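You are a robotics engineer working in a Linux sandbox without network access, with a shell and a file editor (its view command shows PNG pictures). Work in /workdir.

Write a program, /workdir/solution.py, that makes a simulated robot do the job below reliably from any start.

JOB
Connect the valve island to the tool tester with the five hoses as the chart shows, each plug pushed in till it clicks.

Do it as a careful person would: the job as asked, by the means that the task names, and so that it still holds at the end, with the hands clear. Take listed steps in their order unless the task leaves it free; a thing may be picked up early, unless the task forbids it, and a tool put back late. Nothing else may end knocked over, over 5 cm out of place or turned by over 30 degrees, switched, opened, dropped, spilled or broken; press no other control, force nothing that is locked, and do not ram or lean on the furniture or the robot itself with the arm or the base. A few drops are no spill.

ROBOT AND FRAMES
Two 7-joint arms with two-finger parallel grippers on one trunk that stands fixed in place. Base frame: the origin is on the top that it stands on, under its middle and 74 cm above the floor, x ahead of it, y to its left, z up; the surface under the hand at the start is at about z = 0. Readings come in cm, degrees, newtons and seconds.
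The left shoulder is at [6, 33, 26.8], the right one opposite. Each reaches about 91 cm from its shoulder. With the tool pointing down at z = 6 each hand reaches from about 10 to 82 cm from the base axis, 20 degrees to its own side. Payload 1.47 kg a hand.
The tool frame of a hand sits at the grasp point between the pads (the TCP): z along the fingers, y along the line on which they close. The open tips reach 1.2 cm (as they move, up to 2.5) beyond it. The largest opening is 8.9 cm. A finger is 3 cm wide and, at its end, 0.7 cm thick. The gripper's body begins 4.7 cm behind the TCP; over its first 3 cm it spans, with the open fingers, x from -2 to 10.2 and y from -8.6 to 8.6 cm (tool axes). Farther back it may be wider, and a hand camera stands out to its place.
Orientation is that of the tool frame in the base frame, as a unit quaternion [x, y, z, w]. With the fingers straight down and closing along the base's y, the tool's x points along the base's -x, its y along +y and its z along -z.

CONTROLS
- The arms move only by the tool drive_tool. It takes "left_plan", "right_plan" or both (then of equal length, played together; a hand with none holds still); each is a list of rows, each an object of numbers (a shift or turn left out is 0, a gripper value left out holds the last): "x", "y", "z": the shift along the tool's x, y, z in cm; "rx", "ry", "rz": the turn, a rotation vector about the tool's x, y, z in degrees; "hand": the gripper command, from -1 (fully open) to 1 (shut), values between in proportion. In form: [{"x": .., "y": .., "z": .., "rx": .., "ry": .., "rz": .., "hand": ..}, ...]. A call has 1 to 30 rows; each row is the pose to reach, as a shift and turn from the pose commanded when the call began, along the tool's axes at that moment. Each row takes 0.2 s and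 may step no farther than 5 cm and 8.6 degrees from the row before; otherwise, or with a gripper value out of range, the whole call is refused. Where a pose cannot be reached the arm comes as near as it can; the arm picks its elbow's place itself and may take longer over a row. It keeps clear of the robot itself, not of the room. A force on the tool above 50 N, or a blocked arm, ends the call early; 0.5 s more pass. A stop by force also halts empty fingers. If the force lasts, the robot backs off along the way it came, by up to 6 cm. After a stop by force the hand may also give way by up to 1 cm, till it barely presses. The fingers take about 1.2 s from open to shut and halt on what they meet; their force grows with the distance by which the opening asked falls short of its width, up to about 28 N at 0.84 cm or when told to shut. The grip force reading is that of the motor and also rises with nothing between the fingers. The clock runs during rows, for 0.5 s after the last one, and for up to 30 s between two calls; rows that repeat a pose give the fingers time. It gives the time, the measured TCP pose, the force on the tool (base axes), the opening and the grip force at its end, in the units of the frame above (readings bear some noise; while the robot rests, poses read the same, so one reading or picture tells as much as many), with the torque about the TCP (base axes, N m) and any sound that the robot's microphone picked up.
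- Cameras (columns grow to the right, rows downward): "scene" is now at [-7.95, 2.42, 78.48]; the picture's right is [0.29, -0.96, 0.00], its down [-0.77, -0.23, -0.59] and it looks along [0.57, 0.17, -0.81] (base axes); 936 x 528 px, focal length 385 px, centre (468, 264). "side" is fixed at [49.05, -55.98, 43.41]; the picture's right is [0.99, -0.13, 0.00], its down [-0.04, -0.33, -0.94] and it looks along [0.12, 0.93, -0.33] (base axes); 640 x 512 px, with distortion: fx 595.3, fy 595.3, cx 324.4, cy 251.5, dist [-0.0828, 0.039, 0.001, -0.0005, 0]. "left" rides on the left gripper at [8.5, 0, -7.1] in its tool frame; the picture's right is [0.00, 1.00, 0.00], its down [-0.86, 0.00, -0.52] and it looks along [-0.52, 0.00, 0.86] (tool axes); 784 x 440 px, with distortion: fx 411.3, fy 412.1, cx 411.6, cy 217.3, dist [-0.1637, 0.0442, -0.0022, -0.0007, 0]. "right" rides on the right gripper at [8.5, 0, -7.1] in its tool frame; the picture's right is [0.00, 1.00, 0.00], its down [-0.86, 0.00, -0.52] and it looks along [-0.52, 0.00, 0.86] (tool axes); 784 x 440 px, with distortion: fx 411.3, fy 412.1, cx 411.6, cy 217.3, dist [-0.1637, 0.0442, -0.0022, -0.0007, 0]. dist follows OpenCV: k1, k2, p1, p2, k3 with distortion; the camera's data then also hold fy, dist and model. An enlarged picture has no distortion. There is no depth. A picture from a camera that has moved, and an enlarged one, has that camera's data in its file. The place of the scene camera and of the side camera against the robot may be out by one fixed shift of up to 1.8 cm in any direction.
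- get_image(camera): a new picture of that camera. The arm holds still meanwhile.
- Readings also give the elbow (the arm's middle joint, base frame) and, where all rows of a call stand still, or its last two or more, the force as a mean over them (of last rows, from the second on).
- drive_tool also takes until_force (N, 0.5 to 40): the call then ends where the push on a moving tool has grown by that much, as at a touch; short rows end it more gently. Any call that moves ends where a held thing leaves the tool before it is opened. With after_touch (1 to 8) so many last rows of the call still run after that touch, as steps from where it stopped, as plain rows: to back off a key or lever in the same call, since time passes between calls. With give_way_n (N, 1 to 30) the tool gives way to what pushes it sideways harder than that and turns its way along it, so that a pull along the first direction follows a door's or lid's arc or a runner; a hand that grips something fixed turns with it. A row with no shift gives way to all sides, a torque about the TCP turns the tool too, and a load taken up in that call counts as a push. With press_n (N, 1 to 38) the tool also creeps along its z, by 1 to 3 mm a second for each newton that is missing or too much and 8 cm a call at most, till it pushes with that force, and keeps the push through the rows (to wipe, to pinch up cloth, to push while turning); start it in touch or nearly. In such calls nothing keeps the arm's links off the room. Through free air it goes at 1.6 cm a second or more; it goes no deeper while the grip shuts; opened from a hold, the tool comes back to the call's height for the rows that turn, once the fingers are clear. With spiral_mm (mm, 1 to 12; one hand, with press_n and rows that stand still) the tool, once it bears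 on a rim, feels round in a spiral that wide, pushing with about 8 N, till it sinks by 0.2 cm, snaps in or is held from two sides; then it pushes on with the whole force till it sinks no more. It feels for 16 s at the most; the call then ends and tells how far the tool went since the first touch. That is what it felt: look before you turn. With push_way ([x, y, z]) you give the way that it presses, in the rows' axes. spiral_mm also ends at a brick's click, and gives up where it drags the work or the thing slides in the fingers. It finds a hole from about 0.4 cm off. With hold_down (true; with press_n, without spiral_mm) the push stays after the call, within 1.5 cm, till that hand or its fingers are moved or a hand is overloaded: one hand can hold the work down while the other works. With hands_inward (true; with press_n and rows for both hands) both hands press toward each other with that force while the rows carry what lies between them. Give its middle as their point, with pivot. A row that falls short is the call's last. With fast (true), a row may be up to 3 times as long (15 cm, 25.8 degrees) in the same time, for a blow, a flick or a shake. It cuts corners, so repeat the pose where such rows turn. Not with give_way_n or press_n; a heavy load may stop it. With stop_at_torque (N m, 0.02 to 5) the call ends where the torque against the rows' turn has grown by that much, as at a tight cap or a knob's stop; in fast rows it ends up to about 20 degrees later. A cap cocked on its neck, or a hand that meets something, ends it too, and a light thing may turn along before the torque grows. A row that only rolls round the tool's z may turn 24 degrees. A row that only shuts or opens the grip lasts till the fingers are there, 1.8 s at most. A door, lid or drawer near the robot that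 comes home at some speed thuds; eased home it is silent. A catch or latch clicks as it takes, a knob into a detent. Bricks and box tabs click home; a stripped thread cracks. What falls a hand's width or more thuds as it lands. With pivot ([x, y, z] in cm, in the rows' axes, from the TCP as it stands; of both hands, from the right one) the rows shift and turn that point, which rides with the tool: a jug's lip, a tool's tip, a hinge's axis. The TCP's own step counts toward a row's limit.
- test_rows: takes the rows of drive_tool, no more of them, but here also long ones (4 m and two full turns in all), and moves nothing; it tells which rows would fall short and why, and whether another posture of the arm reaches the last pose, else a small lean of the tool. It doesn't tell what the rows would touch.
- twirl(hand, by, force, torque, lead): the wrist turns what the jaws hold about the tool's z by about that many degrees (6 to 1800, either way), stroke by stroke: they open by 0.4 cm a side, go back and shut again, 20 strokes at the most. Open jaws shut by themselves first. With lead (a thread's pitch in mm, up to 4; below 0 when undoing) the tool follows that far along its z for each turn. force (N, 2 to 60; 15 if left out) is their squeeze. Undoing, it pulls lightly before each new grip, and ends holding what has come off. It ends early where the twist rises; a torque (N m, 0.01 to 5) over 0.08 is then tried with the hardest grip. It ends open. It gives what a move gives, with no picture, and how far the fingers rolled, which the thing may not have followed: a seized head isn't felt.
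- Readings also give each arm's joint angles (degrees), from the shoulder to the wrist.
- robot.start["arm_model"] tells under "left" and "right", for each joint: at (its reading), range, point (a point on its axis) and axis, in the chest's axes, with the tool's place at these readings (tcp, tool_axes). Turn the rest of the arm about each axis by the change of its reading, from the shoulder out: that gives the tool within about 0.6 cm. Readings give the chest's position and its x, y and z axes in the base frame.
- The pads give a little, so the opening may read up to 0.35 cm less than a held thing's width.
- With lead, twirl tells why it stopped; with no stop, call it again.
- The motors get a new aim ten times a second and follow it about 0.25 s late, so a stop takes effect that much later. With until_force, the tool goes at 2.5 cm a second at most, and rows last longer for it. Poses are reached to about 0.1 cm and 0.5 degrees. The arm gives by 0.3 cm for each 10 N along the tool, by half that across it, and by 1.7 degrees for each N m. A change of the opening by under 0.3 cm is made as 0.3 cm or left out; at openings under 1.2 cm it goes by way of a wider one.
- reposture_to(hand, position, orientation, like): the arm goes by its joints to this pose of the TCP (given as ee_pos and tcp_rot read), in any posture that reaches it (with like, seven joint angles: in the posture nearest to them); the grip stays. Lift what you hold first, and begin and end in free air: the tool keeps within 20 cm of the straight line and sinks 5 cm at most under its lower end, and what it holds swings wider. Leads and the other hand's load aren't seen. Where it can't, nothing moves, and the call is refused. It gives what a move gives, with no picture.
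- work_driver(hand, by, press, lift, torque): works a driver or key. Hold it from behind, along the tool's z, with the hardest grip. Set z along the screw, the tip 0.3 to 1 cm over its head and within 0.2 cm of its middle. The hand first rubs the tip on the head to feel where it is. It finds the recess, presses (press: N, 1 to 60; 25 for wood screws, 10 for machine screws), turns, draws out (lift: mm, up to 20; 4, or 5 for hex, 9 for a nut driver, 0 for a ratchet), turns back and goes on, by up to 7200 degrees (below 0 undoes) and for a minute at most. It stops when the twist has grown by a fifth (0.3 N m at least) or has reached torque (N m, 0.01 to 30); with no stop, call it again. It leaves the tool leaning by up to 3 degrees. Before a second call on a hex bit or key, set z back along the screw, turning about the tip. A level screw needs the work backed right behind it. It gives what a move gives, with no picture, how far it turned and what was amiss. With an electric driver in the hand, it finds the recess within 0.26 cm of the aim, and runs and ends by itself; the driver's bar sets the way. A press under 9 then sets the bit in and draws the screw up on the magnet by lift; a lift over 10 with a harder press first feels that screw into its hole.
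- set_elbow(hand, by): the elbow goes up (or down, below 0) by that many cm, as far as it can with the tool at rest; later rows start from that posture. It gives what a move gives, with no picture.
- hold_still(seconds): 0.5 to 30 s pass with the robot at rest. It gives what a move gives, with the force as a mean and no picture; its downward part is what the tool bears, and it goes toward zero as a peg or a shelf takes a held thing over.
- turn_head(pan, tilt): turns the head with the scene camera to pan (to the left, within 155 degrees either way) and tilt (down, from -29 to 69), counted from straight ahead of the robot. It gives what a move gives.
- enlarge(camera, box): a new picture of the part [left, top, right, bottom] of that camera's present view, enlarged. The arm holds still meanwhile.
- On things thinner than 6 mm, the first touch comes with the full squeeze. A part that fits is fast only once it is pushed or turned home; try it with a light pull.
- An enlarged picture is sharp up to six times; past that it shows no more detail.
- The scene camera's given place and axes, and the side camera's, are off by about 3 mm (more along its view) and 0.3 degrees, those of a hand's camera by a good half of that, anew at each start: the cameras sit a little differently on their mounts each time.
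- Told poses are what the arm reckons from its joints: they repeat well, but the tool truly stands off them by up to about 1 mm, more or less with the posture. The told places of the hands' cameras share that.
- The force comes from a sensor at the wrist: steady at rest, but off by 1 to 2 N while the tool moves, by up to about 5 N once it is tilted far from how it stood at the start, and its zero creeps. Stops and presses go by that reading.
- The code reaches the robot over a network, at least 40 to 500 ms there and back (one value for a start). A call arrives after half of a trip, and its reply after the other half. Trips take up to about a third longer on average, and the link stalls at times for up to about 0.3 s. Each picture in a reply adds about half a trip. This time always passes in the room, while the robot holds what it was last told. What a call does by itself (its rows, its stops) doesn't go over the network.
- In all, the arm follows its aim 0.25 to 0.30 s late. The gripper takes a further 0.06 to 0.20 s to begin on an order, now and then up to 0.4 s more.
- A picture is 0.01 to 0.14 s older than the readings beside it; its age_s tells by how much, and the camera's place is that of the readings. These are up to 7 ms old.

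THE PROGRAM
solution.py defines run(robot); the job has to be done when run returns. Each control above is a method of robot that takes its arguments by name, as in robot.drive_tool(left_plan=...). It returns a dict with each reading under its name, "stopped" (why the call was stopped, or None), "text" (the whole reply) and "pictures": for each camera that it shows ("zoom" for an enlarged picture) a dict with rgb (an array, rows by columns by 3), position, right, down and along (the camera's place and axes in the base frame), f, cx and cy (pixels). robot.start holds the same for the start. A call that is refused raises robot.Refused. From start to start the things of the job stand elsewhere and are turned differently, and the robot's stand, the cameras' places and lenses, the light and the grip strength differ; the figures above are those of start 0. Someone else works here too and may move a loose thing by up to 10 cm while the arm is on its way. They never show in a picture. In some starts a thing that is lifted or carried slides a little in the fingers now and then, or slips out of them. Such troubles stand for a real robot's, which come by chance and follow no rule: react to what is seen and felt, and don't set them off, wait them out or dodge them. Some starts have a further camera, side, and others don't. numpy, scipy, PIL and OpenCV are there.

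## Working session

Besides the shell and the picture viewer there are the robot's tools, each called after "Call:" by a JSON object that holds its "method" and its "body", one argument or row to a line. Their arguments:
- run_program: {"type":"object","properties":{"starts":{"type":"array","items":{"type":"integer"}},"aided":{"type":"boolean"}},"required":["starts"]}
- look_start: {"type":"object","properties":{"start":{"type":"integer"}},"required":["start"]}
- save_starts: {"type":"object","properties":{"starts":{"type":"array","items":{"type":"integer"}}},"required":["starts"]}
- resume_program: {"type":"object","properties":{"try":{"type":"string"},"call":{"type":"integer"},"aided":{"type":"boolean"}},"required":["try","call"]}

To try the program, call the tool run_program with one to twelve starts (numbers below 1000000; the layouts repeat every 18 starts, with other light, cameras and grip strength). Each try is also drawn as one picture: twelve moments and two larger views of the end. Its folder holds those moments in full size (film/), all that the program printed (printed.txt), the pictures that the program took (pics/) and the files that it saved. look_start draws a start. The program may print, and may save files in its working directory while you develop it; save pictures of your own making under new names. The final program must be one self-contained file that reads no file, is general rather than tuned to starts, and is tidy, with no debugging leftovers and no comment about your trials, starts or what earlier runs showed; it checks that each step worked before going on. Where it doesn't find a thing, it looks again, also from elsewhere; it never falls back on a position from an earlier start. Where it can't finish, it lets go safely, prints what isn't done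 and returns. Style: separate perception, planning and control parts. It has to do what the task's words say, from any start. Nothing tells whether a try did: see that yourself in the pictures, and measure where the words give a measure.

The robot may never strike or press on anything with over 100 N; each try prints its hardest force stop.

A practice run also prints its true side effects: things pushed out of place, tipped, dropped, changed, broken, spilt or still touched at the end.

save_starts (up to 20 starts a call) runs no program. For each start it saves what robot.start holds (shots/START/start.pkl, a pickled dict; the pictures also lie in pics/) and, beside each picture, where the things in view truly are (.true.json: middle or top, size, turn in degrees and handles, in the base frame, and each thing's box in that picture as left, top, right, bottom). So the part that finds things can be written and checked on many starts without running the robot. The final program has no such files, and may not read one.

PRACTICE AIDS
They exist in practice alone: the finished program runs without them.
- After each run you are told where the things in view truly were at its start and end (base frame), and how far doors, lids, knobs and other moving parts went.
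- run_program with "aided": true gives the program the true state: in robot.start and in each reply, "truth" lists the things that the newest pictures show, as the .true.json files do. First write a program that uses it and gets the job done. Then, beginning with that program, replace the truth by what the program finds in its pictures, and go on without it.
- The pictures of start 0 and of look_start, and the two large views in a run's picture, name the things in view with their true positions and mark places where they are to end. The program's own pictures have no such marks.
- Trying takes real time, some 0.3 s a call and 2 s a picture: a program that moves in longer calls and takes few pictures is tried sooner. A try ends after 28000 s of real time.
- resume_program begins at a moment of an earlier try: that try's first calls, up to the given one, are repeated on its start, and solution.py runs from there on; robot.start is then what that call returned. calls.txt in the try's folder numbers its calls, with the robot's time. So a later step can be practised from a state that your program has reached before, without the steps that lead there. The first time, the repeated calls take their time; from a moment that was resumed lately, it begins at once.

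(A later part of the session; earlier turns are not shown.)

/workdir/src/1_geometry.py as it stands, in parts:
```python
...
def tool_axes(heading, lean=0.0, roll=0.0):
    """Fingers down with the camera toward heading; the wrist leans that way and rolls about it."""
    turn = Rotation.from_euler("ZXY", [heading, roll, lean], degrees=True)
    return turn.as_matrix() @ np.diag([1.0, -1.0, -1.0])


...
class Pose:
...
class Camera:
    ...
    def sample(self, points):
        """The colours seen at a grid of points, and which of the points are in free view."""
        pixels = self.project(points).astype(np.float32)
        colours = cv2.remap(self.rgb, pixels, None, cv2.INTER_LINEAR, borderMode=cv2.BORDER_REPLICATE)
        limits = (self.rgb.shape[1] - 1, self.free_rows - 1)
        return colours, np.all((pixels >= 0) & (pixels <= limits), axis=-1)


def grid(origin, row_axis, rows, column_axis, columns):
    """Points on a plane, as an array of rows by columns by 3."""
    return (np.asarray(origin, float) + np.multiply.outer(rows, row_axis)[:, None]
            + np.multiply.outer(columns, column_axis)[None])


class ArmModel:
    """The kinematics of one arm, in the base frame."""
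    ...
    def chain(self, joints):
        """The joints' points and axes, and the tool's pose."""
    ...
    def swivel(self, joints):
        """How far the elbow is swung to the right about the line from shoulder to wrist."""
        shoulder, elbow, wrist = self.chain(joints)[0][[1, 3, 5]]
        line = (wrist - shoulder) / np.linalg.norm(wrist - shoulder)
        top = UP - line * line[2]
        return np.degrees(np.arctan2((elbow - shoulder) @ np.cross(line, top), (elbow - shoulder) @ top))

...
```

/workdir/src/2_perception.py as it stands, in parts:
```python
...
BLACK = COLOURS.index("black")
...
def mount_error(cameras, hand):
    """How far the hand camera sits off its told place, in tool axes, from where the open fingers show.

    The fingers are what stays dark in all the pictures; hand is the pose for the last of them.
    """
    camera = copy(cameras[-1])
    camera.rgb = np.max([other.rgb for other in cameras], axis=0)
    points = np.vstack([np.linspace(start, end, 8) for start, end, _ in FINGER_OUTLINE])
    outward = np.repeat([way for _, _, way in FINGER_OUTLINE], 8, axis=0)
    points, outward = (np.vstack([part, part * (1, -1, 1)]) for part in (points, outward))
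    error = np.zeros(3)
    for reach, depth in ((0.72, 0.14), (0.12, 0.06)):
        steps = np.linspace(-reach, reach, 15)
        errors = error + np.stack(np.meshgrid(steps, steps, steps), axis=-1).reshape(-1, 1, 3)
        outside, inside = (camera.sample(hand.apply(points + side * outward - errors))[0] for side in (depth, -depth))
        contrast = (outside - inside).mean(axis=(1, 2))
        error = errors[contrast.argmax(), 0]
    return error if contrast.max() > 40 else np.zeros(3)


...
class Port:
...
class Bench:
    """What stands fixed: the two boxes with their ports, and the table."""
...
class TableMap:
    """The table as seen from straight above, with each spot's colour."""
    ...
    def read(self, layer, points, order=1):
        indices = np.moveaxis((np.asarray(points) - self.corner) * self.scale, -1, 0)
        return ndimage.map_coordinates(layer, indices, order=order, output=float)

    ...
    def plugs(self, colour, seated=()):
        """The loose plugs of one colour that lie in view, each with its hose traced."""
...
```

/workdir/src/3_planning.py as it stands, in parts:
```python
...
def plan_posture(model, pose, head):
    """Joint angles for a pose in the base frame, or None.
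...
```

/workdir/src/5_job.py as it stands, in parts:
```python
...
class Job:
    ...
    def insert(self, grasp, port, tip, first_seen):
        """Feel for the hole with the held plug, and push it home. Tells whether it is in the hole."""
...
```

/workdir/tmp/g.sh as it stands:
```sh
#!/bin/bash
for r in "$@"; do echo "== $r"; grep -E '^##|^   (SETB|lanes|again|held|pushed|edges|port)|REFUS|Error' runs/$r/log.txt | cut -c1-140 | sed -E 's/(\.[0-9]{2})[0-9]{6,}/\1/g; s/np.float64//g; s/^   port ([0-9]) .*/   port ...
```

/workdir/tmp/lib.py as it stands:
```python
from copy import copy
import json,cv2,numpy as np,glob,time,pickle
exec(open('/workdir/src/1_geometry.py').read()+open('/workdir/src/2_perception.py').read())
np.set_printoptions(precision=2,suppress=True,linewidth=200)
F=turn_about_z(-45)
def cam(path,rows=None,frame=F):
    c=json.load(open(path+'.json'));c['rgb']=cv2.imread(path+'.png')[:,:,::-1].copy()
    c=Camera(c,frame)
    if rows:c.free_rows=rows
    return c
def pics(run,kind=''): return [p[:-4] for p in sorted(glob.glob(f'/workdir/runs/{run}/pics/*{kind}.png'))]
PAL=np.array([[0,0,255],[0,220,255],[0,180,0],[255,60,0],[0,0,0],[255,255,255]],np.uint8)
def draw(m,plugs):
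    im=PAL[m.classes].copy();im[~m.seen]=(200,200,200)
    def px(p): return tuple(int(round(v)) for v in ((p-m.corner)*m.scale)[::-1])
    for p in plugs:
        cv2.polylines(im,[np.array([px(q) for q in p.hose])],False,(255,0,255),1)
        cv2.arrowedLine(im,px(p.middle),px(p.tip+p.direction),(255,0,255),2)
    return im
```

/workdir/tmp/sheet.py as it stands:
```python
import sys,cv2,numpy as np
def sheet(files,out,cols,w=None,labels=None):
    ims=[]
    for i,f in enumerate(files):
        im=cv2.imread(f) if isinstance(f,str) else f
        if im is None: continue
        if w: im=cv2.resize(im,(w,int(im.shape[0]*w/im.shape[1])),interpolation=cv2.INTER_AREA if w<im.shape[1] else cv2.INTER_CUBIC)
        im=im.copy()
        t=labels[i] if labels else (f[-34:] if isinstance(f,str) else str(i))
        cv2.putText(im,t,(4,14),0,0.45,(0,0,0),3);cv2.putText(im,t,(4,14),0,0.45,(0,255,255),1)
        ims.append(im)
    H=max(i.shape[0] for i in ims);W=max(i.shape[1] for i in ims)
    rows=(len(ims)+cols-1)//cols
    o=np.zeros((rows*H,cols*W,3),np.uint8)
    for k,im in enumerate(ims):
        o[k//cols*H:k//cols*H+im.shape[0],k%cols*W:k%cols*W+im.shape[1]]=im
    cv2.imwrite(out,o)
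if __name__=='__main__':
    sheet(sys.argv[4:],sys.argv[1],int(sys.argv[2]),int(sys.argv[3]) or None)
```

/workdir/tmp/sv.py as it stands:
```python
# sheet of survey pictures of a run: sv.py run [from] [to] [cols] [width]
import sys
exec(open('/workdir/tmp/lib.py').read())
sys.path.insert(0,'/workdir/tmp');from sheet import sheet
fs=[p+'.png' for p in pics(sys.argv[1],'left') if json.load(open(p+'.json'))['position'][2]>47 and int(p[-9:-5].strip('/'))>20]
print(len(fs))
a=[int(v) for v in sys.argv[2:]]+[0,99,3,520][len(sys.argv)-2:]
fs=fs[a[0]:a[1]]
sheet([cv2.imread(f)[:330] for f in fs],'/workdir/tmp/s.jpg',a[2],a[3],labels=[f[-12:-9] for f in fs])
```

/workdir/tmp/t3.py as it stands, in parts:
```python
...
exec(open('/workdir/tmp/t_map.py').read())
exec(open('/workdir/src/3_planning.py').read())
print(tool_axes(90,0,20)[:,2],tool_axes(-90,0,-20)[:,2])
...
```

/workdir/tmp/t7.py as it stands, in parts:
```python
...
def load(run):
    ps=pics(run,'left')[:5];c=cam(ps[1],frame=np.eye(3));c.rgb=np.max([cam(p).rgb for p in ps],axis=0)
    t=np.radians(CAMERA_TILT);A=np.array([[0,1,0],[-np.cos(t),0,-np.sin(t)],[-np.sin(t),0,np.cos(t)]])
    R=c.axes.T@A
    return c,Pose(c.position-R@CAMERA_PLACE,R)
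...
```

```bash
cd /workdir && tmp/g.sh 016_start26 016_start9 | cut -c1-150 | sed 's/ ht .* pu / pu /'
```

```text
== 016_start26
 
 ## mount [0.21 -0.02 -0.38]
    edges ((35.04), (91.84))
    lanes {'green': 10.3, 'yellow': 14.6, 'red': 18.9, 'blue': 23.2, 'black': 27.5}
 ## take red [26.06 40.27] r10.7 h102 o1.7 roll0 ag [0.04 -0.19] dh -0.9
 ## take yellow [16.94 43.99] r10.7 h97 o1.7 roll0 ag [-0.05 -0.2] dh -0.2
 ## take blue [20.61 47.33] r10.7 h94 o1.7 roll0 ag [-0.01 -0.18] dh 0.1
 ## shift [7.45 -2.] 0
 ## take green [12.4 60.79] r21.9 h80 o1.7 roll6 ag [-0.13 -0.16] dh -0.5
 ## take green [14.07 44.87] r14.6 h79 o1.7 roll0 ag [0.21 -0.23] dh 2.2
port6 ## take blue [22.9 38.42] r3.5 h-88 o2.5 roll0 ag [0.1 0.14] dh 0.0 pu True 0.95 [-1.4 0.02 -0.05]
port0 ## take blue [28.43 36.99] r3.5 h91 o2.5 roll0 ag [0.03 -0.29] dh 0.0 pu True 0.98 [-1.45 0.02 0.04]
 ## shift [-1. -3.] 0
 ## take red [13.26 34.01] r7.4 h103 o1.7 roll0 ag [0.01 -0.18] dh -0.1
 ## take black [30.64 48.43] r10.7 h96 o1.7 roll0 ag [0.02 -0.17] dh 0.6
port7 ## take black [28.29 38.02] r3.5 h-92 o2.5 roll0 ag [0.11 0.32] dh 0.0 pu True 0.97 [-1.42 -0.01 0.]
    SETBACK the black hose's free end is out of sight
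 ## retrieve
    SETBACK the black hose's free end is out of sight
 ## retrieve
    SETBACK the black hose's free end is out of sight
 ## retrieve
    SETBACK the black hose's free end is out of sight
 ## retrieve
 ## shift [-6.72 -8.57] -18.25
 ## take black [22.66 68.95] r21.9 h-57 o1.7 roll0
    SETBACK the black hose doesn't lie as it did
port4 ## take black [28.94 40.96] r3.5 h93 o2.5 roll0 ag [0.08 -0.45] dh -1.0 pu True 1.04 [-1.34 -0.03 -0.02]
port8 ## take red [11.26 34.8] r3.5 h-74 o2.5 roll0 ag [0.06 0.05] dh 0.0 pu True 1.13 [-1.23 -0.01 -0.1]
 ## shift [3. 3.] 0
 ## take red [21.12 48.29] r8.2 h64 o1.7 roll0 ag [0.51 0.92] dh 0.2
port2 ## take red [22.3 46.96] r3.5 h64 o2.5 roll0 ag [-0.07 -0.22] dh 0.0 pu True 1.03 [-1.25 0.02 0.03]
port5 ## take green [18.46 38.99] r3.5 h-105 o2.0 roll0 ag [0.14 0.16] dh 0.0 pu True 1.27 [-1.55 0.04 0.07]
 ## shift [7. 0.] 0
 ## take green [18.58 38.52] r11.5 h76 o1.7 roll0 ag [0.04 -0.2] dh 0.4
port1 ## take green [25.86 32.04] r3.5 h91 o2.5 roll0 ag [0.08 -0.34] dh 0.0 pu True 0.97 [-1.21 0.01 0.03]
port9 ## take yellow [15.61 41.09] r3.5 h-86 o2.5 roll0 ag [0.04 0.05] dh 0.0 pu True 1.01 [-1.24 -0.03 0.03]
port3 ## take yellow [27.55 47.77] r3.5 h87 o2.5 roll0 ag [0.01 -0.21] dh -1.0 pu True 0.98 [-1.24 -0.04 -0.08]
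 ## gaps [0.05, 0.05, 0.1, 0.1, 0.05]
 ## gaps [0.1, 0.15, 0.1, 0.2, 0.2]

== 016_start9
 
 ## mount [0.05 0.03 -0.26]
    edges ((35.08), (91.86))
    lanes {'green': 10.4, 'yellow': 14.7, 'black': 19.0, 'blue': 23.3, 'red': 27.6}
 ## take yellow [17.55 35.6] r10.7 h109 o1.7 roll0 ag [-0.18 -0.25] dh -0.4
 ## take black [20.7 47.28] r10.6 h90 o1.7 roll0 ag [-0.23 -0.18] dh 0.5
 ## take blue [26. 41.55] r16.2 h112 o1.7 roll0 ag [-0.12 -0.26] dh -0.1
 ## take red [32.66 34.19] r10.7 h94 o1.7 roll0 ag [-0.07 -0.16] dh -0.9
 ## shift [6.81 -2.] 0
 ## take green [13.07 61.69] r20.2 h89 o1.7 roll0 ag [-0.37 -0.19] dh -1.3
 ## take green [14.37 41.5] r11.5 h54 o1.7 roll0 ag [-0.17 -0.1] dh -0.1
port8 ## take red [29.18 38.69] r3.5 h-95 o2.5 roll0 ag [-0.15 0.05] dh 0.0 pu True 1.01 [-1.58 0.01 -0.11]
 ## shift [4. 2.] 0
 ## take red [24.01 48.48] r11.4 h100 o1.7 roll0 ag [-0.12 -0.21] dh 0.1
port2 ## take red [29.37 43.83] r3.5 h99 o2.5 roll0 ag [-0.19 -0.03] dh -1.0 pu True 1.09 [-1.41 -0.05 -0.02]
port5 ## take green [12.4 38.66] r3.5 h-89 o2.5 roll0 ag [-0.16 0.04] dh -1.0 pu True 1.01 [-1.43 -0.06 -0.03]
 ## shift [6. 4.] 0
 ## take green [14.16 36.29] r9.9 h59 o1.7 roll0 ag [-0.13 -0.13] dh -0.1
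port1 ## take green [17.22 34.83] r3.5 h57 o2.5 roll0 ag [-0.18 -0.11] dh 0.0 pu True 1.02 [-1.32 -0.04 -0.02]
port9 ## take yellow [9.8 36.45] r3.5 h-73 o2.5 roll0 ag [-0.15 -0.01] dh -1.0 pu True 1.22 [-1.47 0.06 -0.16]
 ## shift [0.67 6.97] 0
 ## take yellow [27.24 58.54] r15.4 h84 o1.7 roll0 ag [-0.25 -0.17] dh -0.0
    SETBACK no plug can be freed
    SETBACK no plug can be freed
 ## retrieve
 ## shift [-12.88 -15.74] -53.75
 ## take yellow [32.64 77.99] r29.9 h-21 o1.7 roll0
    SETBACK a pose is out of reach
    SETBACK no plug can be freed
 ## retrieve
    SETBACK the yellow hose's free end is out of sight
    SETBACK no plug can be freed
    SETBACK no plug can be freed
 ## retrieve
 ## shift [-12.89 -15.78] -54.00
 ## take yellow [32.65 78.03] r29.9 h-21 o1.7 roll0
    SETBACK a pose is out of reach
 ## retrieve
 ## shift [-12.19 -13.81] -66.75
 ## take yellow [30.83 77.67] r27.5 h-8 o1.7 roll0 ag [-0.26 -0.49] dh 4.5
port3 ## take yellow [27.33 46.16] r3.5 h95 o2.5 roll0 ag [-0.18 -0.12] dh -1.0 pu True 1.17 [-1.26 -0.02 -0.1]
 ## shift [-4. 0.] 0
 ## take blue [22.21 32.59] r9.9 h78 o1.7 roll0 ag [-0.14 -0.15] dh -0.4
port6 ## take blue [19.2 38.87] r3.5 h-97 o2.5 roll0 ag [-0.12 0.15] dh -1.0 pu True 1.09 [-1.37 -0.02 -0.12]
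port0 ## take blue [29.5 37.62] r3.5 h92 o2.5 roll0 ag [-0.18 -0.18] dh 0.0 pu True 1.00 [-1.26 -0.03 0.04]
port7 ## take black [24.72 43.61] r3.5 h-94 o2.5 roll0
    SETBACK the black hose doesn't lie as it did
port7 ## take black [24.62 43.57] r3.5 h-94 o2.5 roll0
    SETBACK the black hose doesn't lie as it did
 ## shift [-1. -2.] 0
 ## take black [24.44 38.89] r8.2 h87 o1.7 roll0 ag [-0.25 -0.13] dh -0.2
port7 ## take black [23.48 41.62] r3.5 h-92 o2.5 roll0 ag [-0.23 0.1] dh -1.0 pu True 1.11 [-1.31 0.02 0.15]
port4 ## take black [27.81 40.68] r3.5 h88 o2.5 roll0 ag [-0.15 -0.16] dh 0.0 pu True 1.03 [-1.29 0.02 0.1]
 ## gaps [0.05, 0.0, 0.0, 0.05, 0.0]
 ## gaps [0.1, 0.1, 0.05, 0.0, 0.05]
```

```bash
cd /workdir && grep -n "make_room" runs/016_start2/log.txt | cut -c1-200; sed -n '123p;72p' runs/016_start2/log.txt; cat > tmp/t8.py <<'E'
exec(open('/workdir/tmp/lib.py').read())
import os
for s in range(18):
    f=f'shots/{s}/start.pkl'
    if not os.path.exists(f): continue
    st=pickle.load(open(f,'rb'));m=ArmModel(st['arm_model']['right'],np.array(st['chest position']))
    q=m.home-65*np.eye(7)[0]
    p,a,t=m.chain(q)
    print(s,m.home.round(0),'elbow',p[3]@F,'tcp',t.position@F,'ax2',a[1]@F, st['chest position'])
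print(m.limits.T); print(p@F)
E
python3 tmp/t8.py
```

```text
1:1 2.1 make_room<learn_bench<advance p [-1.63 54.74 31.35] h-135 F [-0.21 -0.07  0.3 ] w 8.89 q [-47, -35, 26, 130, 14, 81, 152]
2:2 3.7 follow<rise<make_room p [-1.68 54.75 45.95] h-135 F [-0.    0.28  0.  ] w 8.89 q [-49, -27, 23, 101, 11, 103, 154]
3:3 8.8 travel<make_room<learn_bench p [19.97 49.95 44.  ] h-0 F [ 0.21  0.49 -0.4 ] w 8.89 q [86, 39, -111, 80, 38, 110, -59]
49 75.0 follow<draw_aside<stage_one p [12.96 -0.56  6.5 ] h90 F [0.07 0.21 0.2 ] w 0.55 q [165, 85, -95, 130, 83, 91, 80] left hand out of reach, approached as far as the arm can: row 7 (row 7: the arm would meet the robot's body; short by 2.5 cm and 0.0 degrees)
84 138.7 follow<rise<survey p [19.56 -3.01 11.95] h90 F [0.57 0.85 0.9 ] w 1.64 q [117, 14, -35, 120, 12, 47, 119] left hand out of reach, approached as far as the arm can: row 4 (row 4: the arm would meet the other arm; short by 2.1 cm and 0.0 degrees)
0 [  42.    4.    6.   86.   -0.   91. -132.] elbow [ 33.88 -16.01  55.73] tcp [70.93  3.29 39.1 ] ax2 [-0.37  0.93  0.  ] [-0.02, -0.0, 26.8]
1 [  51.   -5.    4.  100.    0.   85. -125.] elbow [ 29.73 -17.37  56.45] tcp [64.47  6.93 36.53] ax2 [-0.52  0.86  0.  ] [-0.01, 0.01, 26.81]
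2 [  34.   13.   10.   81.   -2.   87. -137.] elbow [ 38.63 -15.5   54.22] tcp [77.6   0.81 35.27] ax2 [-0.24  0.97  0.  ] [0.01, 0.0, 26.81]
3 [  41.    2.    6.   91.   -0.   87. -133.] elbow [ 33.22 -16.33  55.9 ] tcp [70.79  2.87 37.37] ax2 [-0.36  0.93  0.  ] [0.01, 0.0, 26.8]
4 [  52.   -2.    4.   92.    0.   90. -124.] elbow [ 31.07 -16.45  56.27] tcp [64.78  8.45 39.29] ax2 [-0.53  0.85  0.  ] [-0.0, -0.01, 26.82]
5 [  30.   11.   12.   86.   -2.   84. -138.] elbow [ 37.82 -16.1   54.6 ] tcp [77.27 -0.27 33.91] ax2 [-0.18  0.98  0.  ] [0.01, 0.01, 26.81]
6 [  47.    8.    4.   84.   -1.   88. -129.] elbow [ 35.78 -14.42  55.04] tcp [71.83  7.34 36.91] ax2 [-0.46  0.89  0.  ] [0.02, 0.01, 26.8]
7 [  46.    7.    5.   90.   -1.   82. -129.] elbow [ 35.41 -14.69  55.17] tcp [71.89  7.37 33.68] ax2 [-0.44  0.9   0.  ] [-0.0, 0.01, 26.79]
8 [  50.   -4.    5.   96.    1.   89. -125.] elbow [ 29.93 -17.21  56.42] tcp [64.42  6.78 38.69] ax2 [-0.49  0.87  0.  ] [-0.01, 0.01, 26.8]
9 [  44.    4.    4.   91.   -0.   85. -131.] elbow [ 33.96 -15.78  55.69] tcp [71.19  4.44 35.91] ax2 [-0.41  0.91  0.  ] [-0.01, -0.0, 26.8]
10 [  29.   11.   13.   81.   -2.   88. -138.] elbow [ 37.99 -16.2   54.53] tcp [77.05 -0.75 36.6 ] ax2 [-0.16  0.99  0.  ] [0.01, 0.01, 26.79]
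11 [  44.    3.    4.  100.   -0.   78. -132.] elbow [ 33.47 -16.05  55.83] tcp [71.15  4.   31.44] ax2 [-0.41  0.91  0.  ] [-0.0, -0.01, 26.81]
12 [  50.   -4.    5.   95.    0.   89. -125.] elbow [ 30.03 -17.2   56.42] tcp [64.48  6.71 39.11] ax2 [-0.5   0.86  0.  ] [0.01, -0.01, 26.81]
13 [  46.    6.    4.   96.   -0.   78. -129.] elbow [ 34.93 -15.05  55.36] tcp [71.7   6.66 31.07] ax2 [-0.44  0.9   0.  ] [-0.01, -0.01, 26.8]
14 [  26.   16.   16.   87.   -4.   78. -138.] elbow [ 40.37 -16.27  53.51] tcp [80.13 -0.64 29.09] ax2 [-0.11  0.99  0.  ] [0.01, 0.02, 26.78]
15 [  47.    7.    4.   92.   -1.   81. -129.] elbow [ 35.39 -14.69  55.19] tcp [71.83  7.43 32.87] ax2 [-0.45  0.89  0.  ] [-0.01, -0.01, 26.8]
16 [  42.    2.    6.  103.   -0.   75. -132.] elbow [ 33.18 -16.28  55.89] tcp [70.98  3.56 29.82] ax2 [-0.37  0.93  0.  ] [-0.01, -0.0, 26.79]
17 [  35.   12.    8.   86.   -2.   83. -138.] elbow [ 38.02 -15.65  54.48] tcp [77.48  0.28 33.19] ax2 [-0.25  0.97  0.  ] [0.01, -0.01, 26.81]
[[-175. -116. -175.   -3. -175.  -95. -175.]
 [ 175.  118.  175.  181.  175.  178.  175.]]
[[ 27.59 -19.09  26.81]
 [ 27.59 -19.09  26.81]
 [ 33.26 -17.61  55.52]
 [ 38.02 -15.65  54.48]
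 [ 70.44  -2.59  57.87]
 [ 70.44  -2.59  57.87]
 [ 77.47   0.29  48.17]]
```

```bash
cd /workdir && ls runs/016_start2/film | head -30; python3 - <<'E'
import sys;sys.path.insert(0,'/workdir/tmp')
from sheet import sheet
import glob
fs=sorted(glob.glob('/workdir/runs/016_start2/film/*'))
sheet([fs[1],fs[-3],fs[-2],fs[-1]],'/workdir/tmp/s.jpg',2,800)
E
```

```text
00_0s.png
01_19s.png
02_32s.png
03_49s.png
04_69s.png
05_91s.png
06_102s.png
07_123s.png
08_150s.png
09_177s.png
10_197s.png
11_226s.png
```

View /workdir/tmp/s.jpg

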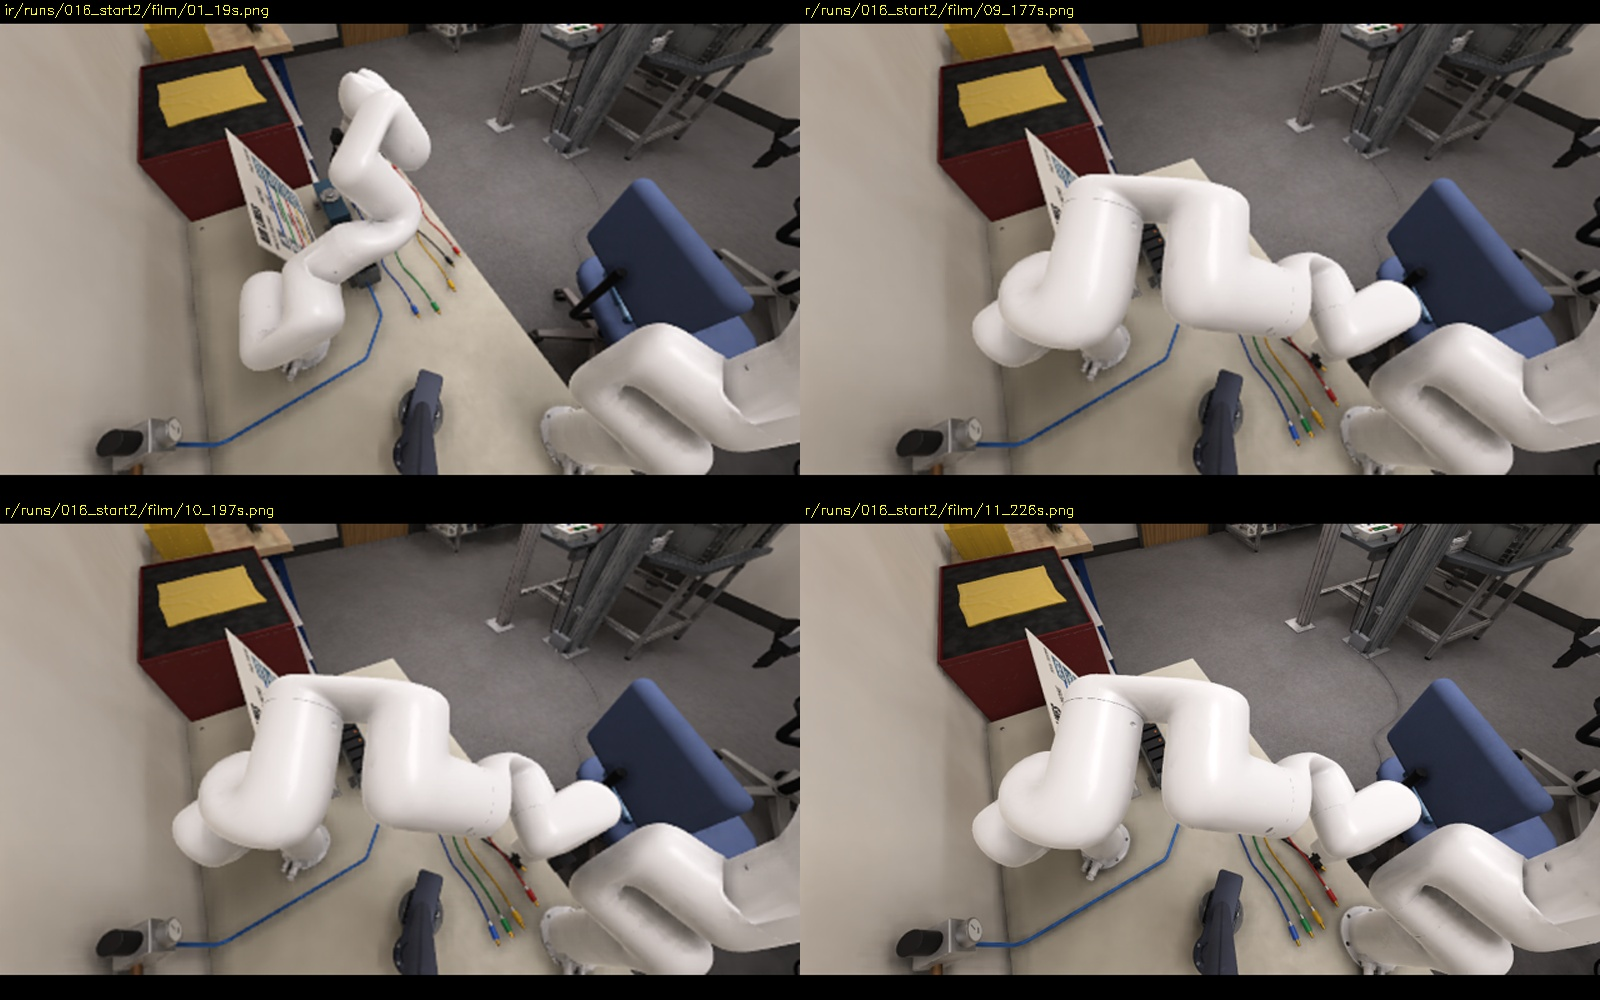

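```bash
cd /workdir && cat > tmp/t9.py <<'E'
exec(open('/workdir/tmp/lib.py').read()); exec(open('/workdir/src/3_planning.py').read())
st=pickle.load(open('shots/2/start.pkl','rb'));m=ArmModel(st['arm_model']['left'],np.array(st['chest position']))
head=np.array(st['pictures']['scene']['position']);print(head, head@F)
for a,b in (((11,31),(17.3,2)),((14,38),(17.3,2)),((20,40),(22.5,2)),((30,40),(27.6,2))):
    n=int(np.ceil(np.linalg.norm(np.subtract(a,b))/8));last=None
    print(a,b)
    for t in np.linspace(0,1,n+1):
        p=np.r_[np.array(a)*(1-t)+np.array(b)*t,7.5]
        q=plan_posture(m,Pose(F@p,F@tool_axes(90)),head)
        if q is None: print(p,None);continue
        dev=''
        if last is not None:
            P=np.array([m.chain(last[1]*(1-u)+q*u)[2].position@F-(last[0]*(1-u)+p*u) for u in np.linspace(0,1,11)])
            dev=(P.min(0),P.max(0))
        print(p,q.round(0),'sw %.0f'%m.swivel(q),dev);last=(p,q)
mr=ArmModel(st['arm_model']['right'],np.array(st['chest position']))
for q in ([-20,-15,0,110,0,85,-130],[-125,-15,0,110,0,85,-130],[-125,-20,0,110,0,90,-130],[-125,-10,0,105,0,85,-130]):
    p,a,t=mr.chain(np.array(q,float));print(q,t.position@F,t.axes[:,2],p[3]@F,a[1]@F)
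E
python3 tmp/t9.py
```

```text
[-8.18  2.55 78.27] [-7.59 -3.98 78.27]
(11, 31) (17.3, 2)
[11.  31.   7.5] [ 152.   41. -107.  158.   53.   51.   45.] sw 40 
[12.57 23.75  7.5 ] [ 160.   40. -104.  155.   54.   51.   58.] sw 40 (array([ 0.,  0., -0.]), array([0.21, 0.1 , 0.01]))
[14.15 16.5   7.5 ] [165.  32. -98. 149.  46.  46.  74.] sw 32 (array([ 0. ,  0. , -0.1]), array([ 0.08,  0.2 , -0.  ]))
[15.73  9.25  7.5 ] [158.  16. -84. 143.  26.  38.  98.] sw 16 (array([-0.27,  0.  , -0.65]), array([0.  , 0.58, 0.  ]))
[17.3  2.   7.5] [ 80.  10.  -0. 133.   0.  37. 125.] sw 0 (array([-1.08, -0.  , -2.7 ]), array([-0.  ,  1.08,  0.  ]))
(14, 38) (17.3, 2)
[14.  38.   7.5] [130.  32. -99. 150.  46.  46.  38.] sw 32 
[14.66 30.8   7.5 ] [142.  40. -99. 151.  54.  52.  45.] sw 40 (array([-0.,  0., -0.]), array([0.13, 0.02, 0.  ]))
[15.32 23.6   7.5 ] [152.  40. -97. 149.  54.  52.  57.] sw 40 (array([ 0.,  0., -0.]), array([0.19, 0.04, 0.  ]))
[15.98 16.4   7.5 ] [158.  32. -93. 146.  46.  46.  74.] sw 32 (array([ 0.  ,  0.  , -0.09]), array([ 0.09,  0.14, -0.  ]))
[16.64  9.2   7.5 ] [152.  16. -79. 141.  26.  38.  98.] sw 16 (array([-0.26,  0.  , -0.64]), array([0.  , 0.53, 0.01]))
[17.3  2.   7.5] [ 80.  10.  -0. 133.   0.  37. 125.] sw 0 (array([-1.04, -0.  , -2.57]), array([-0.  ,  0.96,  0.01]))
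(20, 40) (22.5, 2)
[20.  40.   7.5] [110.  32. -82. 138.  45.  47.  39.] sw 32 
[20.5 32.4  7.5] [124.  32. -85. 140.  46.  47.  50.] sw 32 (array([-0.  , -0.01,  0.  ]), array([0.18, 0.  , 0.  ]))
[21.  24.8  7.5] [134.  32. -84. 139.  45.  47.  61.] sw 32 (array([-0.,  0.,  0.]), array([0.18, 0.02, 0.  ]))
[21.5 17.2  7.5] [136.  24. -76. 137.  36.  43.  78.] sw 24 (array([-0.  ,  0.  , -0.18]), array([0.04, 0.14, 0.  ]))
[22.   9.6  7.5] [126.  19. -57. 132.  25.  41.  96.] sw 16 (array([-0.04, -0.  , -0.39]), array([-0.  ,  0.2 ,  0.01]))
[22.5  2.   7.5] [102.  18. -26. 124.  12.  41. 113.] sw 8 (array([-0.05, -0.01, -0.43]), array([-0.01,  0.18,  0.03]))
(30, 40) (27.6, 2)
[30.  40.   7.5] [ 95.  50. -74. 115.  57.  62.  39.] sw 48 
[29.52 32.4   7.5 ] [100.  36. -65. 121.  43.  51.  55.] sw 32 (array([-0.12, -0.  , -0.18]), array([-0.  ,  0.25,  0.  ]))
[29.04 24.8   7.5 ] [110.  35. -66. 122.  43.  51.  63.] sw 32 (array([-0.  , -0.02,  0.  ]), array([ 0.15, -0.  ,  0.  ]))
[28.56 17.2   7.5 ] [112.  29. -57. 122.  34.  46.  78.] sw 24 (array([-0.01, -0.  , -0.19]), array([0.03, 0.09, 0.01]))
[28.08  9.6   7.5 ] [105.  25. -41. 119.  23.  44.  95.] sw 16 (array([-0.01, -0.  , -0.3 ]), array([-0.01,  0.11,  0.01]))
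[27.6  2.   7.5] [ 92.  25. -19. 113.  11.  44. 111.] sw 8 (array([-0.02, -0.  , -0.32]), array([-0.01,  0.08,  0.02]))
[-20, -15, 0, 110, 0, 85, -130] [63.73 -2.23 36.53] [ 0. -0. -1.] [ 25.3  -20.14  56.47] [-0.42  0.91  0.  ]
[-125, -15, 0, 110, 0, 85, -130] [ 34.5  -58.36  36.53] [-0. -0. -1.] [ 27.15 -16.61  56.47] [0.98 0.17 0.  ]
[-125, -20, 0, 110, 0, 90, -130] [ 33.96 -55.29  39.21] [-0. -0. -1.] [ 26.71 -14.07  56.14] [0.98 0.17 0.  ]
[-125, -10, 0, 105, 0, 85, -130] [ 34.96 -60.92  36.64] [-0. -0. -1.] [ 27.6  -19.16  56.58] [0.98 0.17 0.  ]
```

```bash
cd /workdir && python3 tmp/sv.py 016_start26 6 18 3 600; cp tmp/s.jpg tmp/s1.jpg; python3 tmp/sv.py 016_start9 11 26 3 600
```

```text
22
29
```

View /workdir/tmp/s1.jpg

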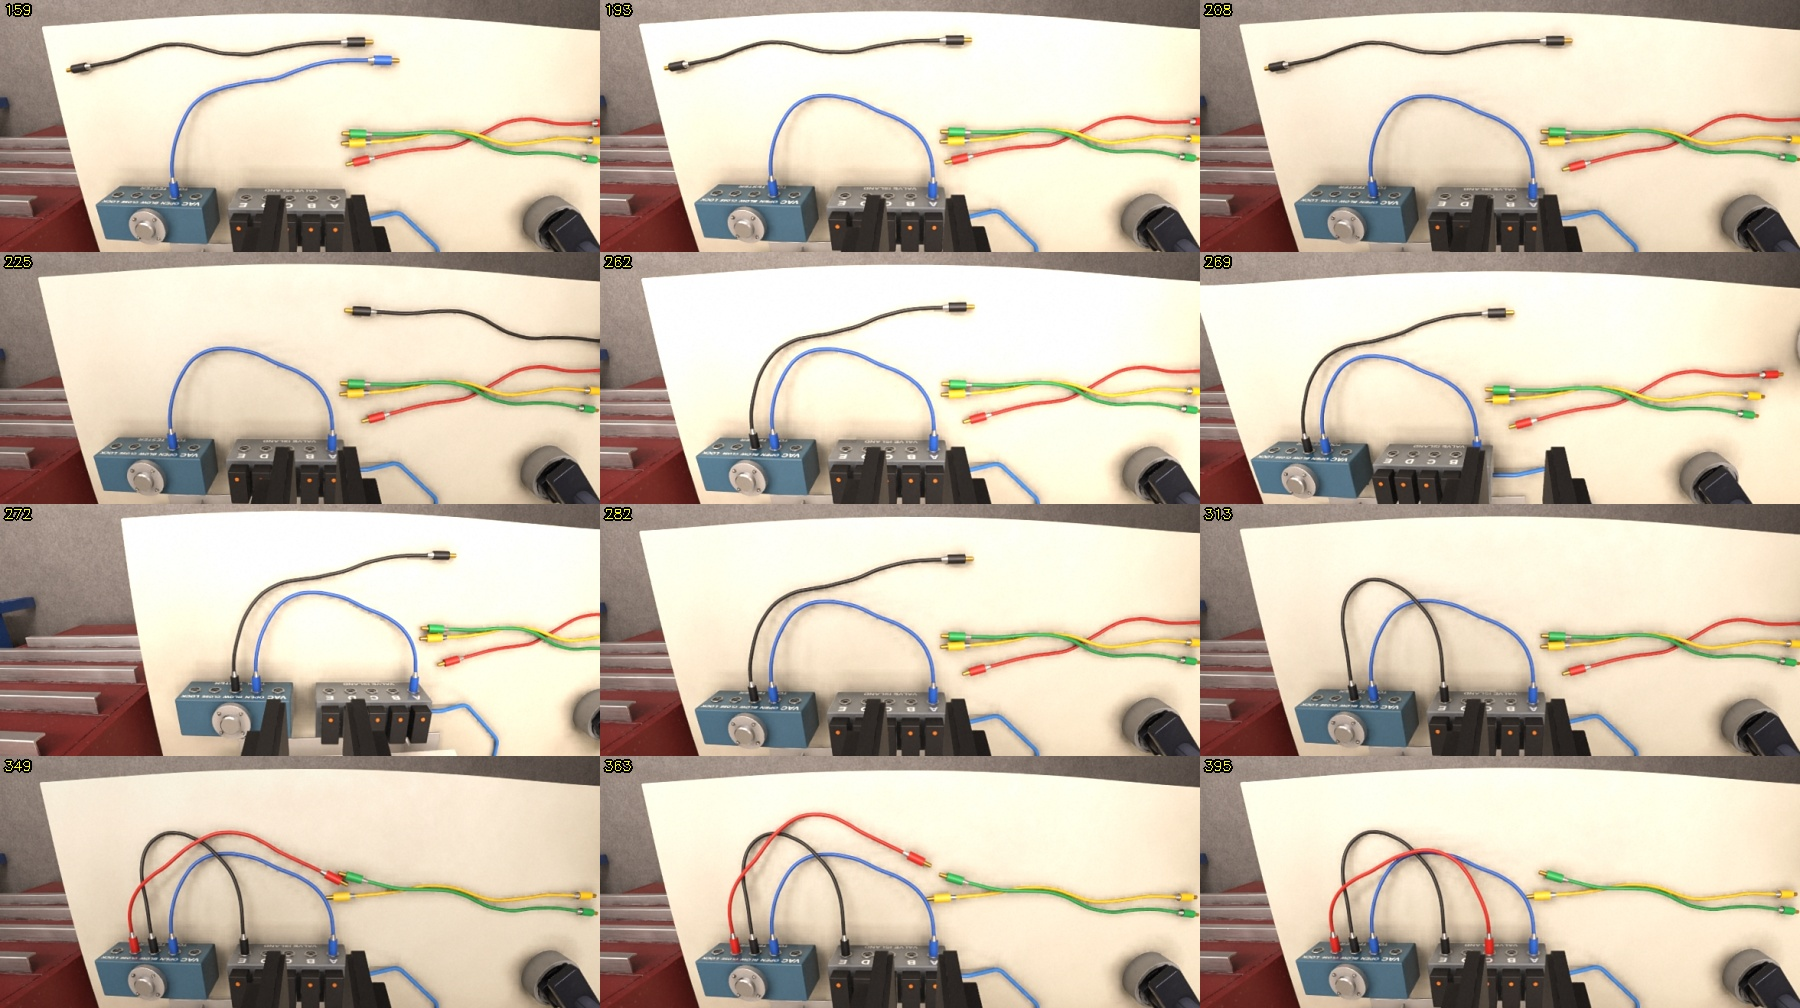

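View /workdir/tmp/s.jpg

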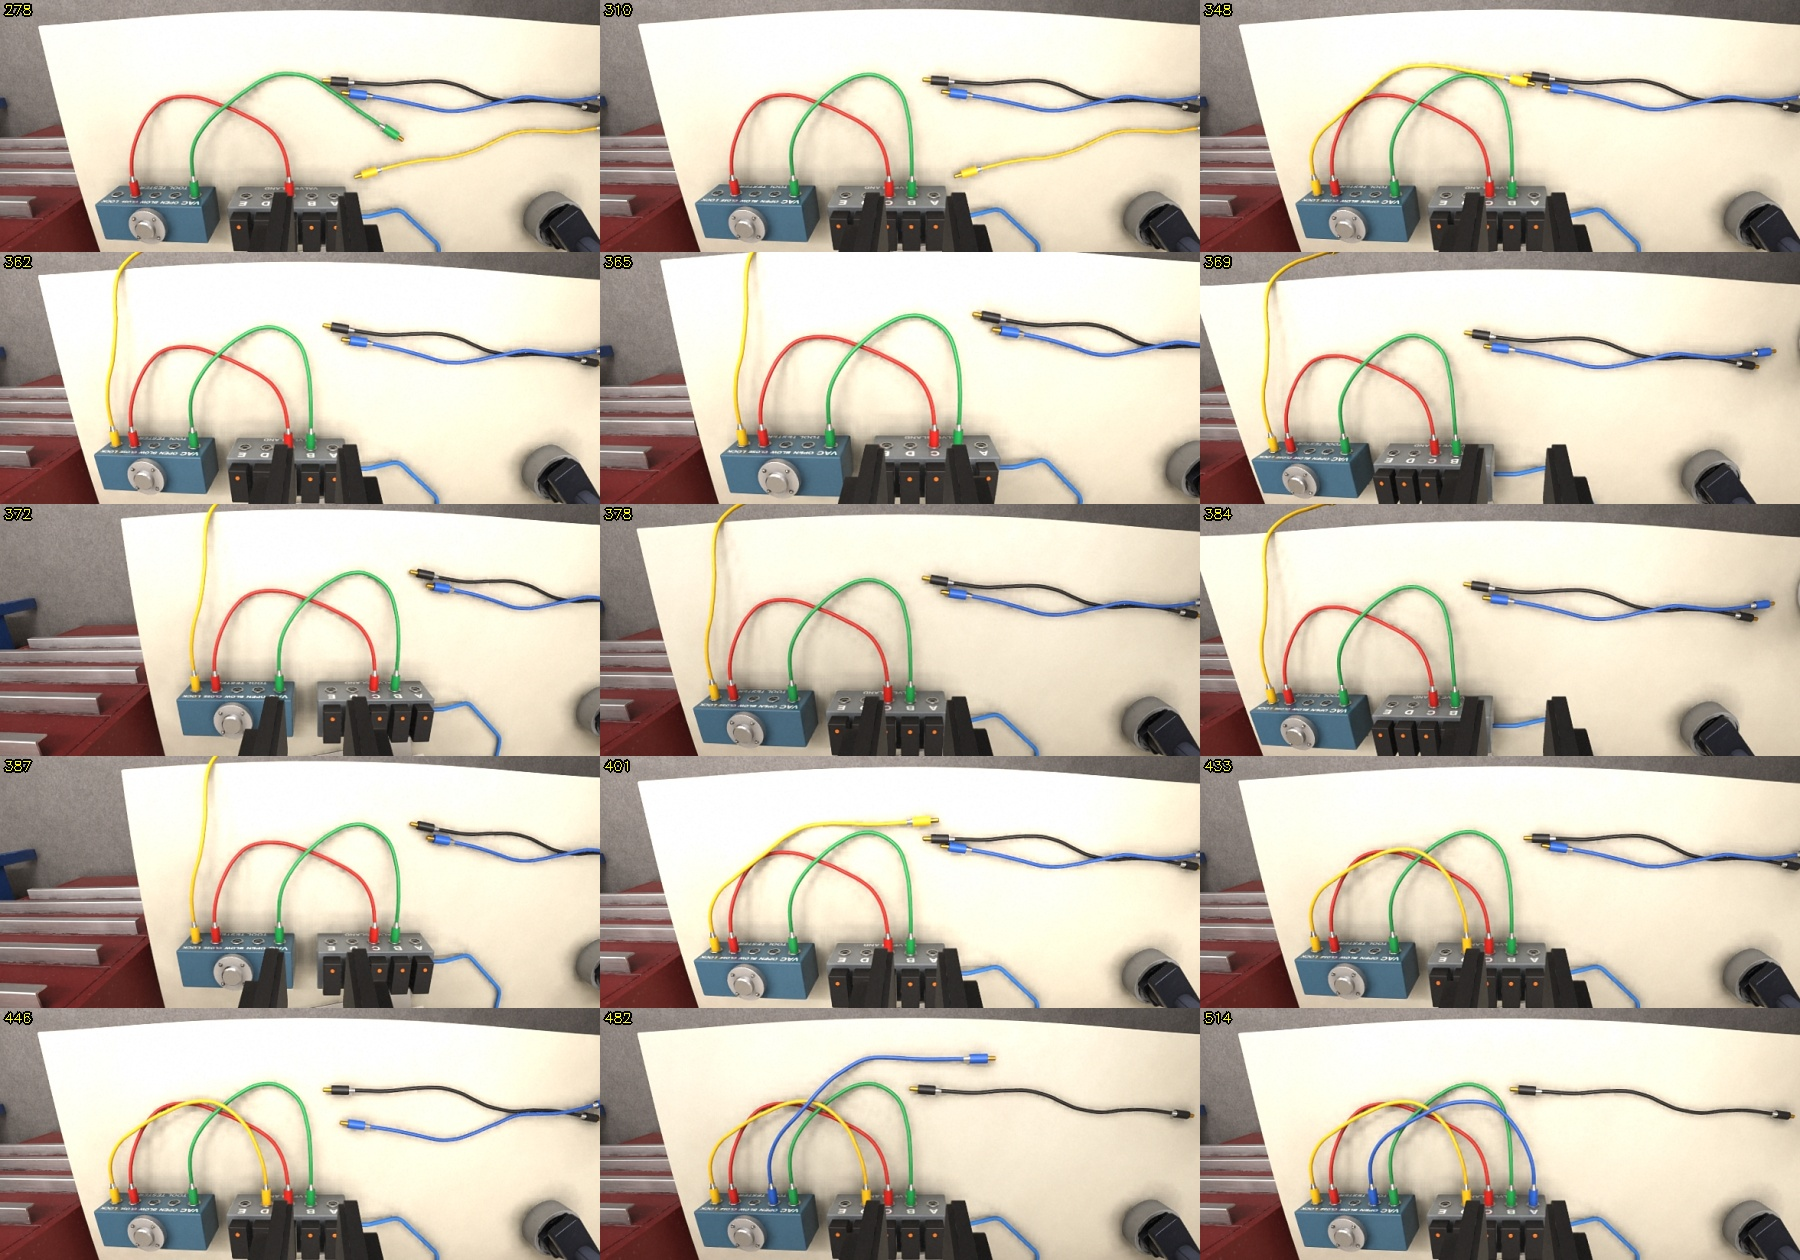

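```bash
cd /workdir && cat tmp/t_map.py | head -50; cat > tmp/t10.py <<'E'
exec(open('/workdir/tmp/lib.py').read())
import sys
sys.path.insert(0,'/workdir/tmp');from sheet import sheet
def bench(first=43.3):
    rows=[[Port(np.array([6.8,y0+3.6*i,4.25])) for i in range(5)] for y0 in (first,first+23)]
    b=Bench(rows);b.front=35.1;b.end=first+48.5;return b
if __name__=='__main__':
  ims=[]
  for run,n in (('016_start26',159),('016_start26',262),('016_start26',272),('016_start26',282),('016_start9',446)):
    c=cam(f'/workdir/runs/{run}/pics/{n:03d}_left',290)
    m=TableMap(c,bench(),(0.8,0),(42,96),10)
    pl=m.plugs(BLACK)
    print(run,n,m.white,[p.middle for p in pl])
    xs,ys=np.arange(420)/10,np.arange(960)/10
    col=c.sample(grid([0.8,0,0.72],[1,0,0],xs,[0,1,0],ys))[0].astype(np.uint8)[:,:,::-1]
    ims+=[col[120:350,200:900].copy(),draw(m,pl)[120:350,200:900].copy()]
  sheet(ims,'/workdir/tmp/s.jpg',2,900)
E
python3 tmp/t10.py
```

```text
exec(open('tmp/lib.py').read())
import sys
sys.path.insert(0,'tmp');from sheet import sheet
def bench_at(first,face=6.9):
    return Bench([[Port(np.array([face,first+o+3.6*i,4.25])) for i in range(5)] for o in (0,23)])
def survey(bench,path):
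    c=cam(path,250);y=c.position[1]
    corner,size=np.array([bench.face-6,y-46]),(42,96)
    if np.isinf(bench.front): bench.front,bench.end=table_edges(c,bench);print('edges',bench.front,bench.end)
    t=TableMap(c,bench,corner,size,10)
    return t,[p for k in range(5) for p in t.plugs(k)]
if __name__=='__main__':
    b=bench_at(float(sys.argv[1]));ims=[]
    for path in sys.argv[2:]:
        t,P=survey(b,path[:-4] if path.endswith('.png') else path)
        im=draw(t,P);ims.append(im)
        for p in P: print(COLOURS[p.colour],p.middle,round(float(t.plug_score(p.colour,p.middle,p.direction)),2),len(p.hose),end='; ')
        print()
    sheet(ims,'tmp/s.jpg',2 if len(ims)>1 else 1,800)
016_start26 159 [255.6  248.81 223.22] [array([28.28, 85.25]), array([30.91, 40.43])]
016_start26 262 [255.78 255.59 244.19] []
016_start26 272 [255.77 255.47 240.84] []
016_start26 282 [255.56 248.75 223.31] [array([28.83, 40.21])]
016_start9 446 [255.5  254.26 230.93] [array([24.77, 42.45])]
```

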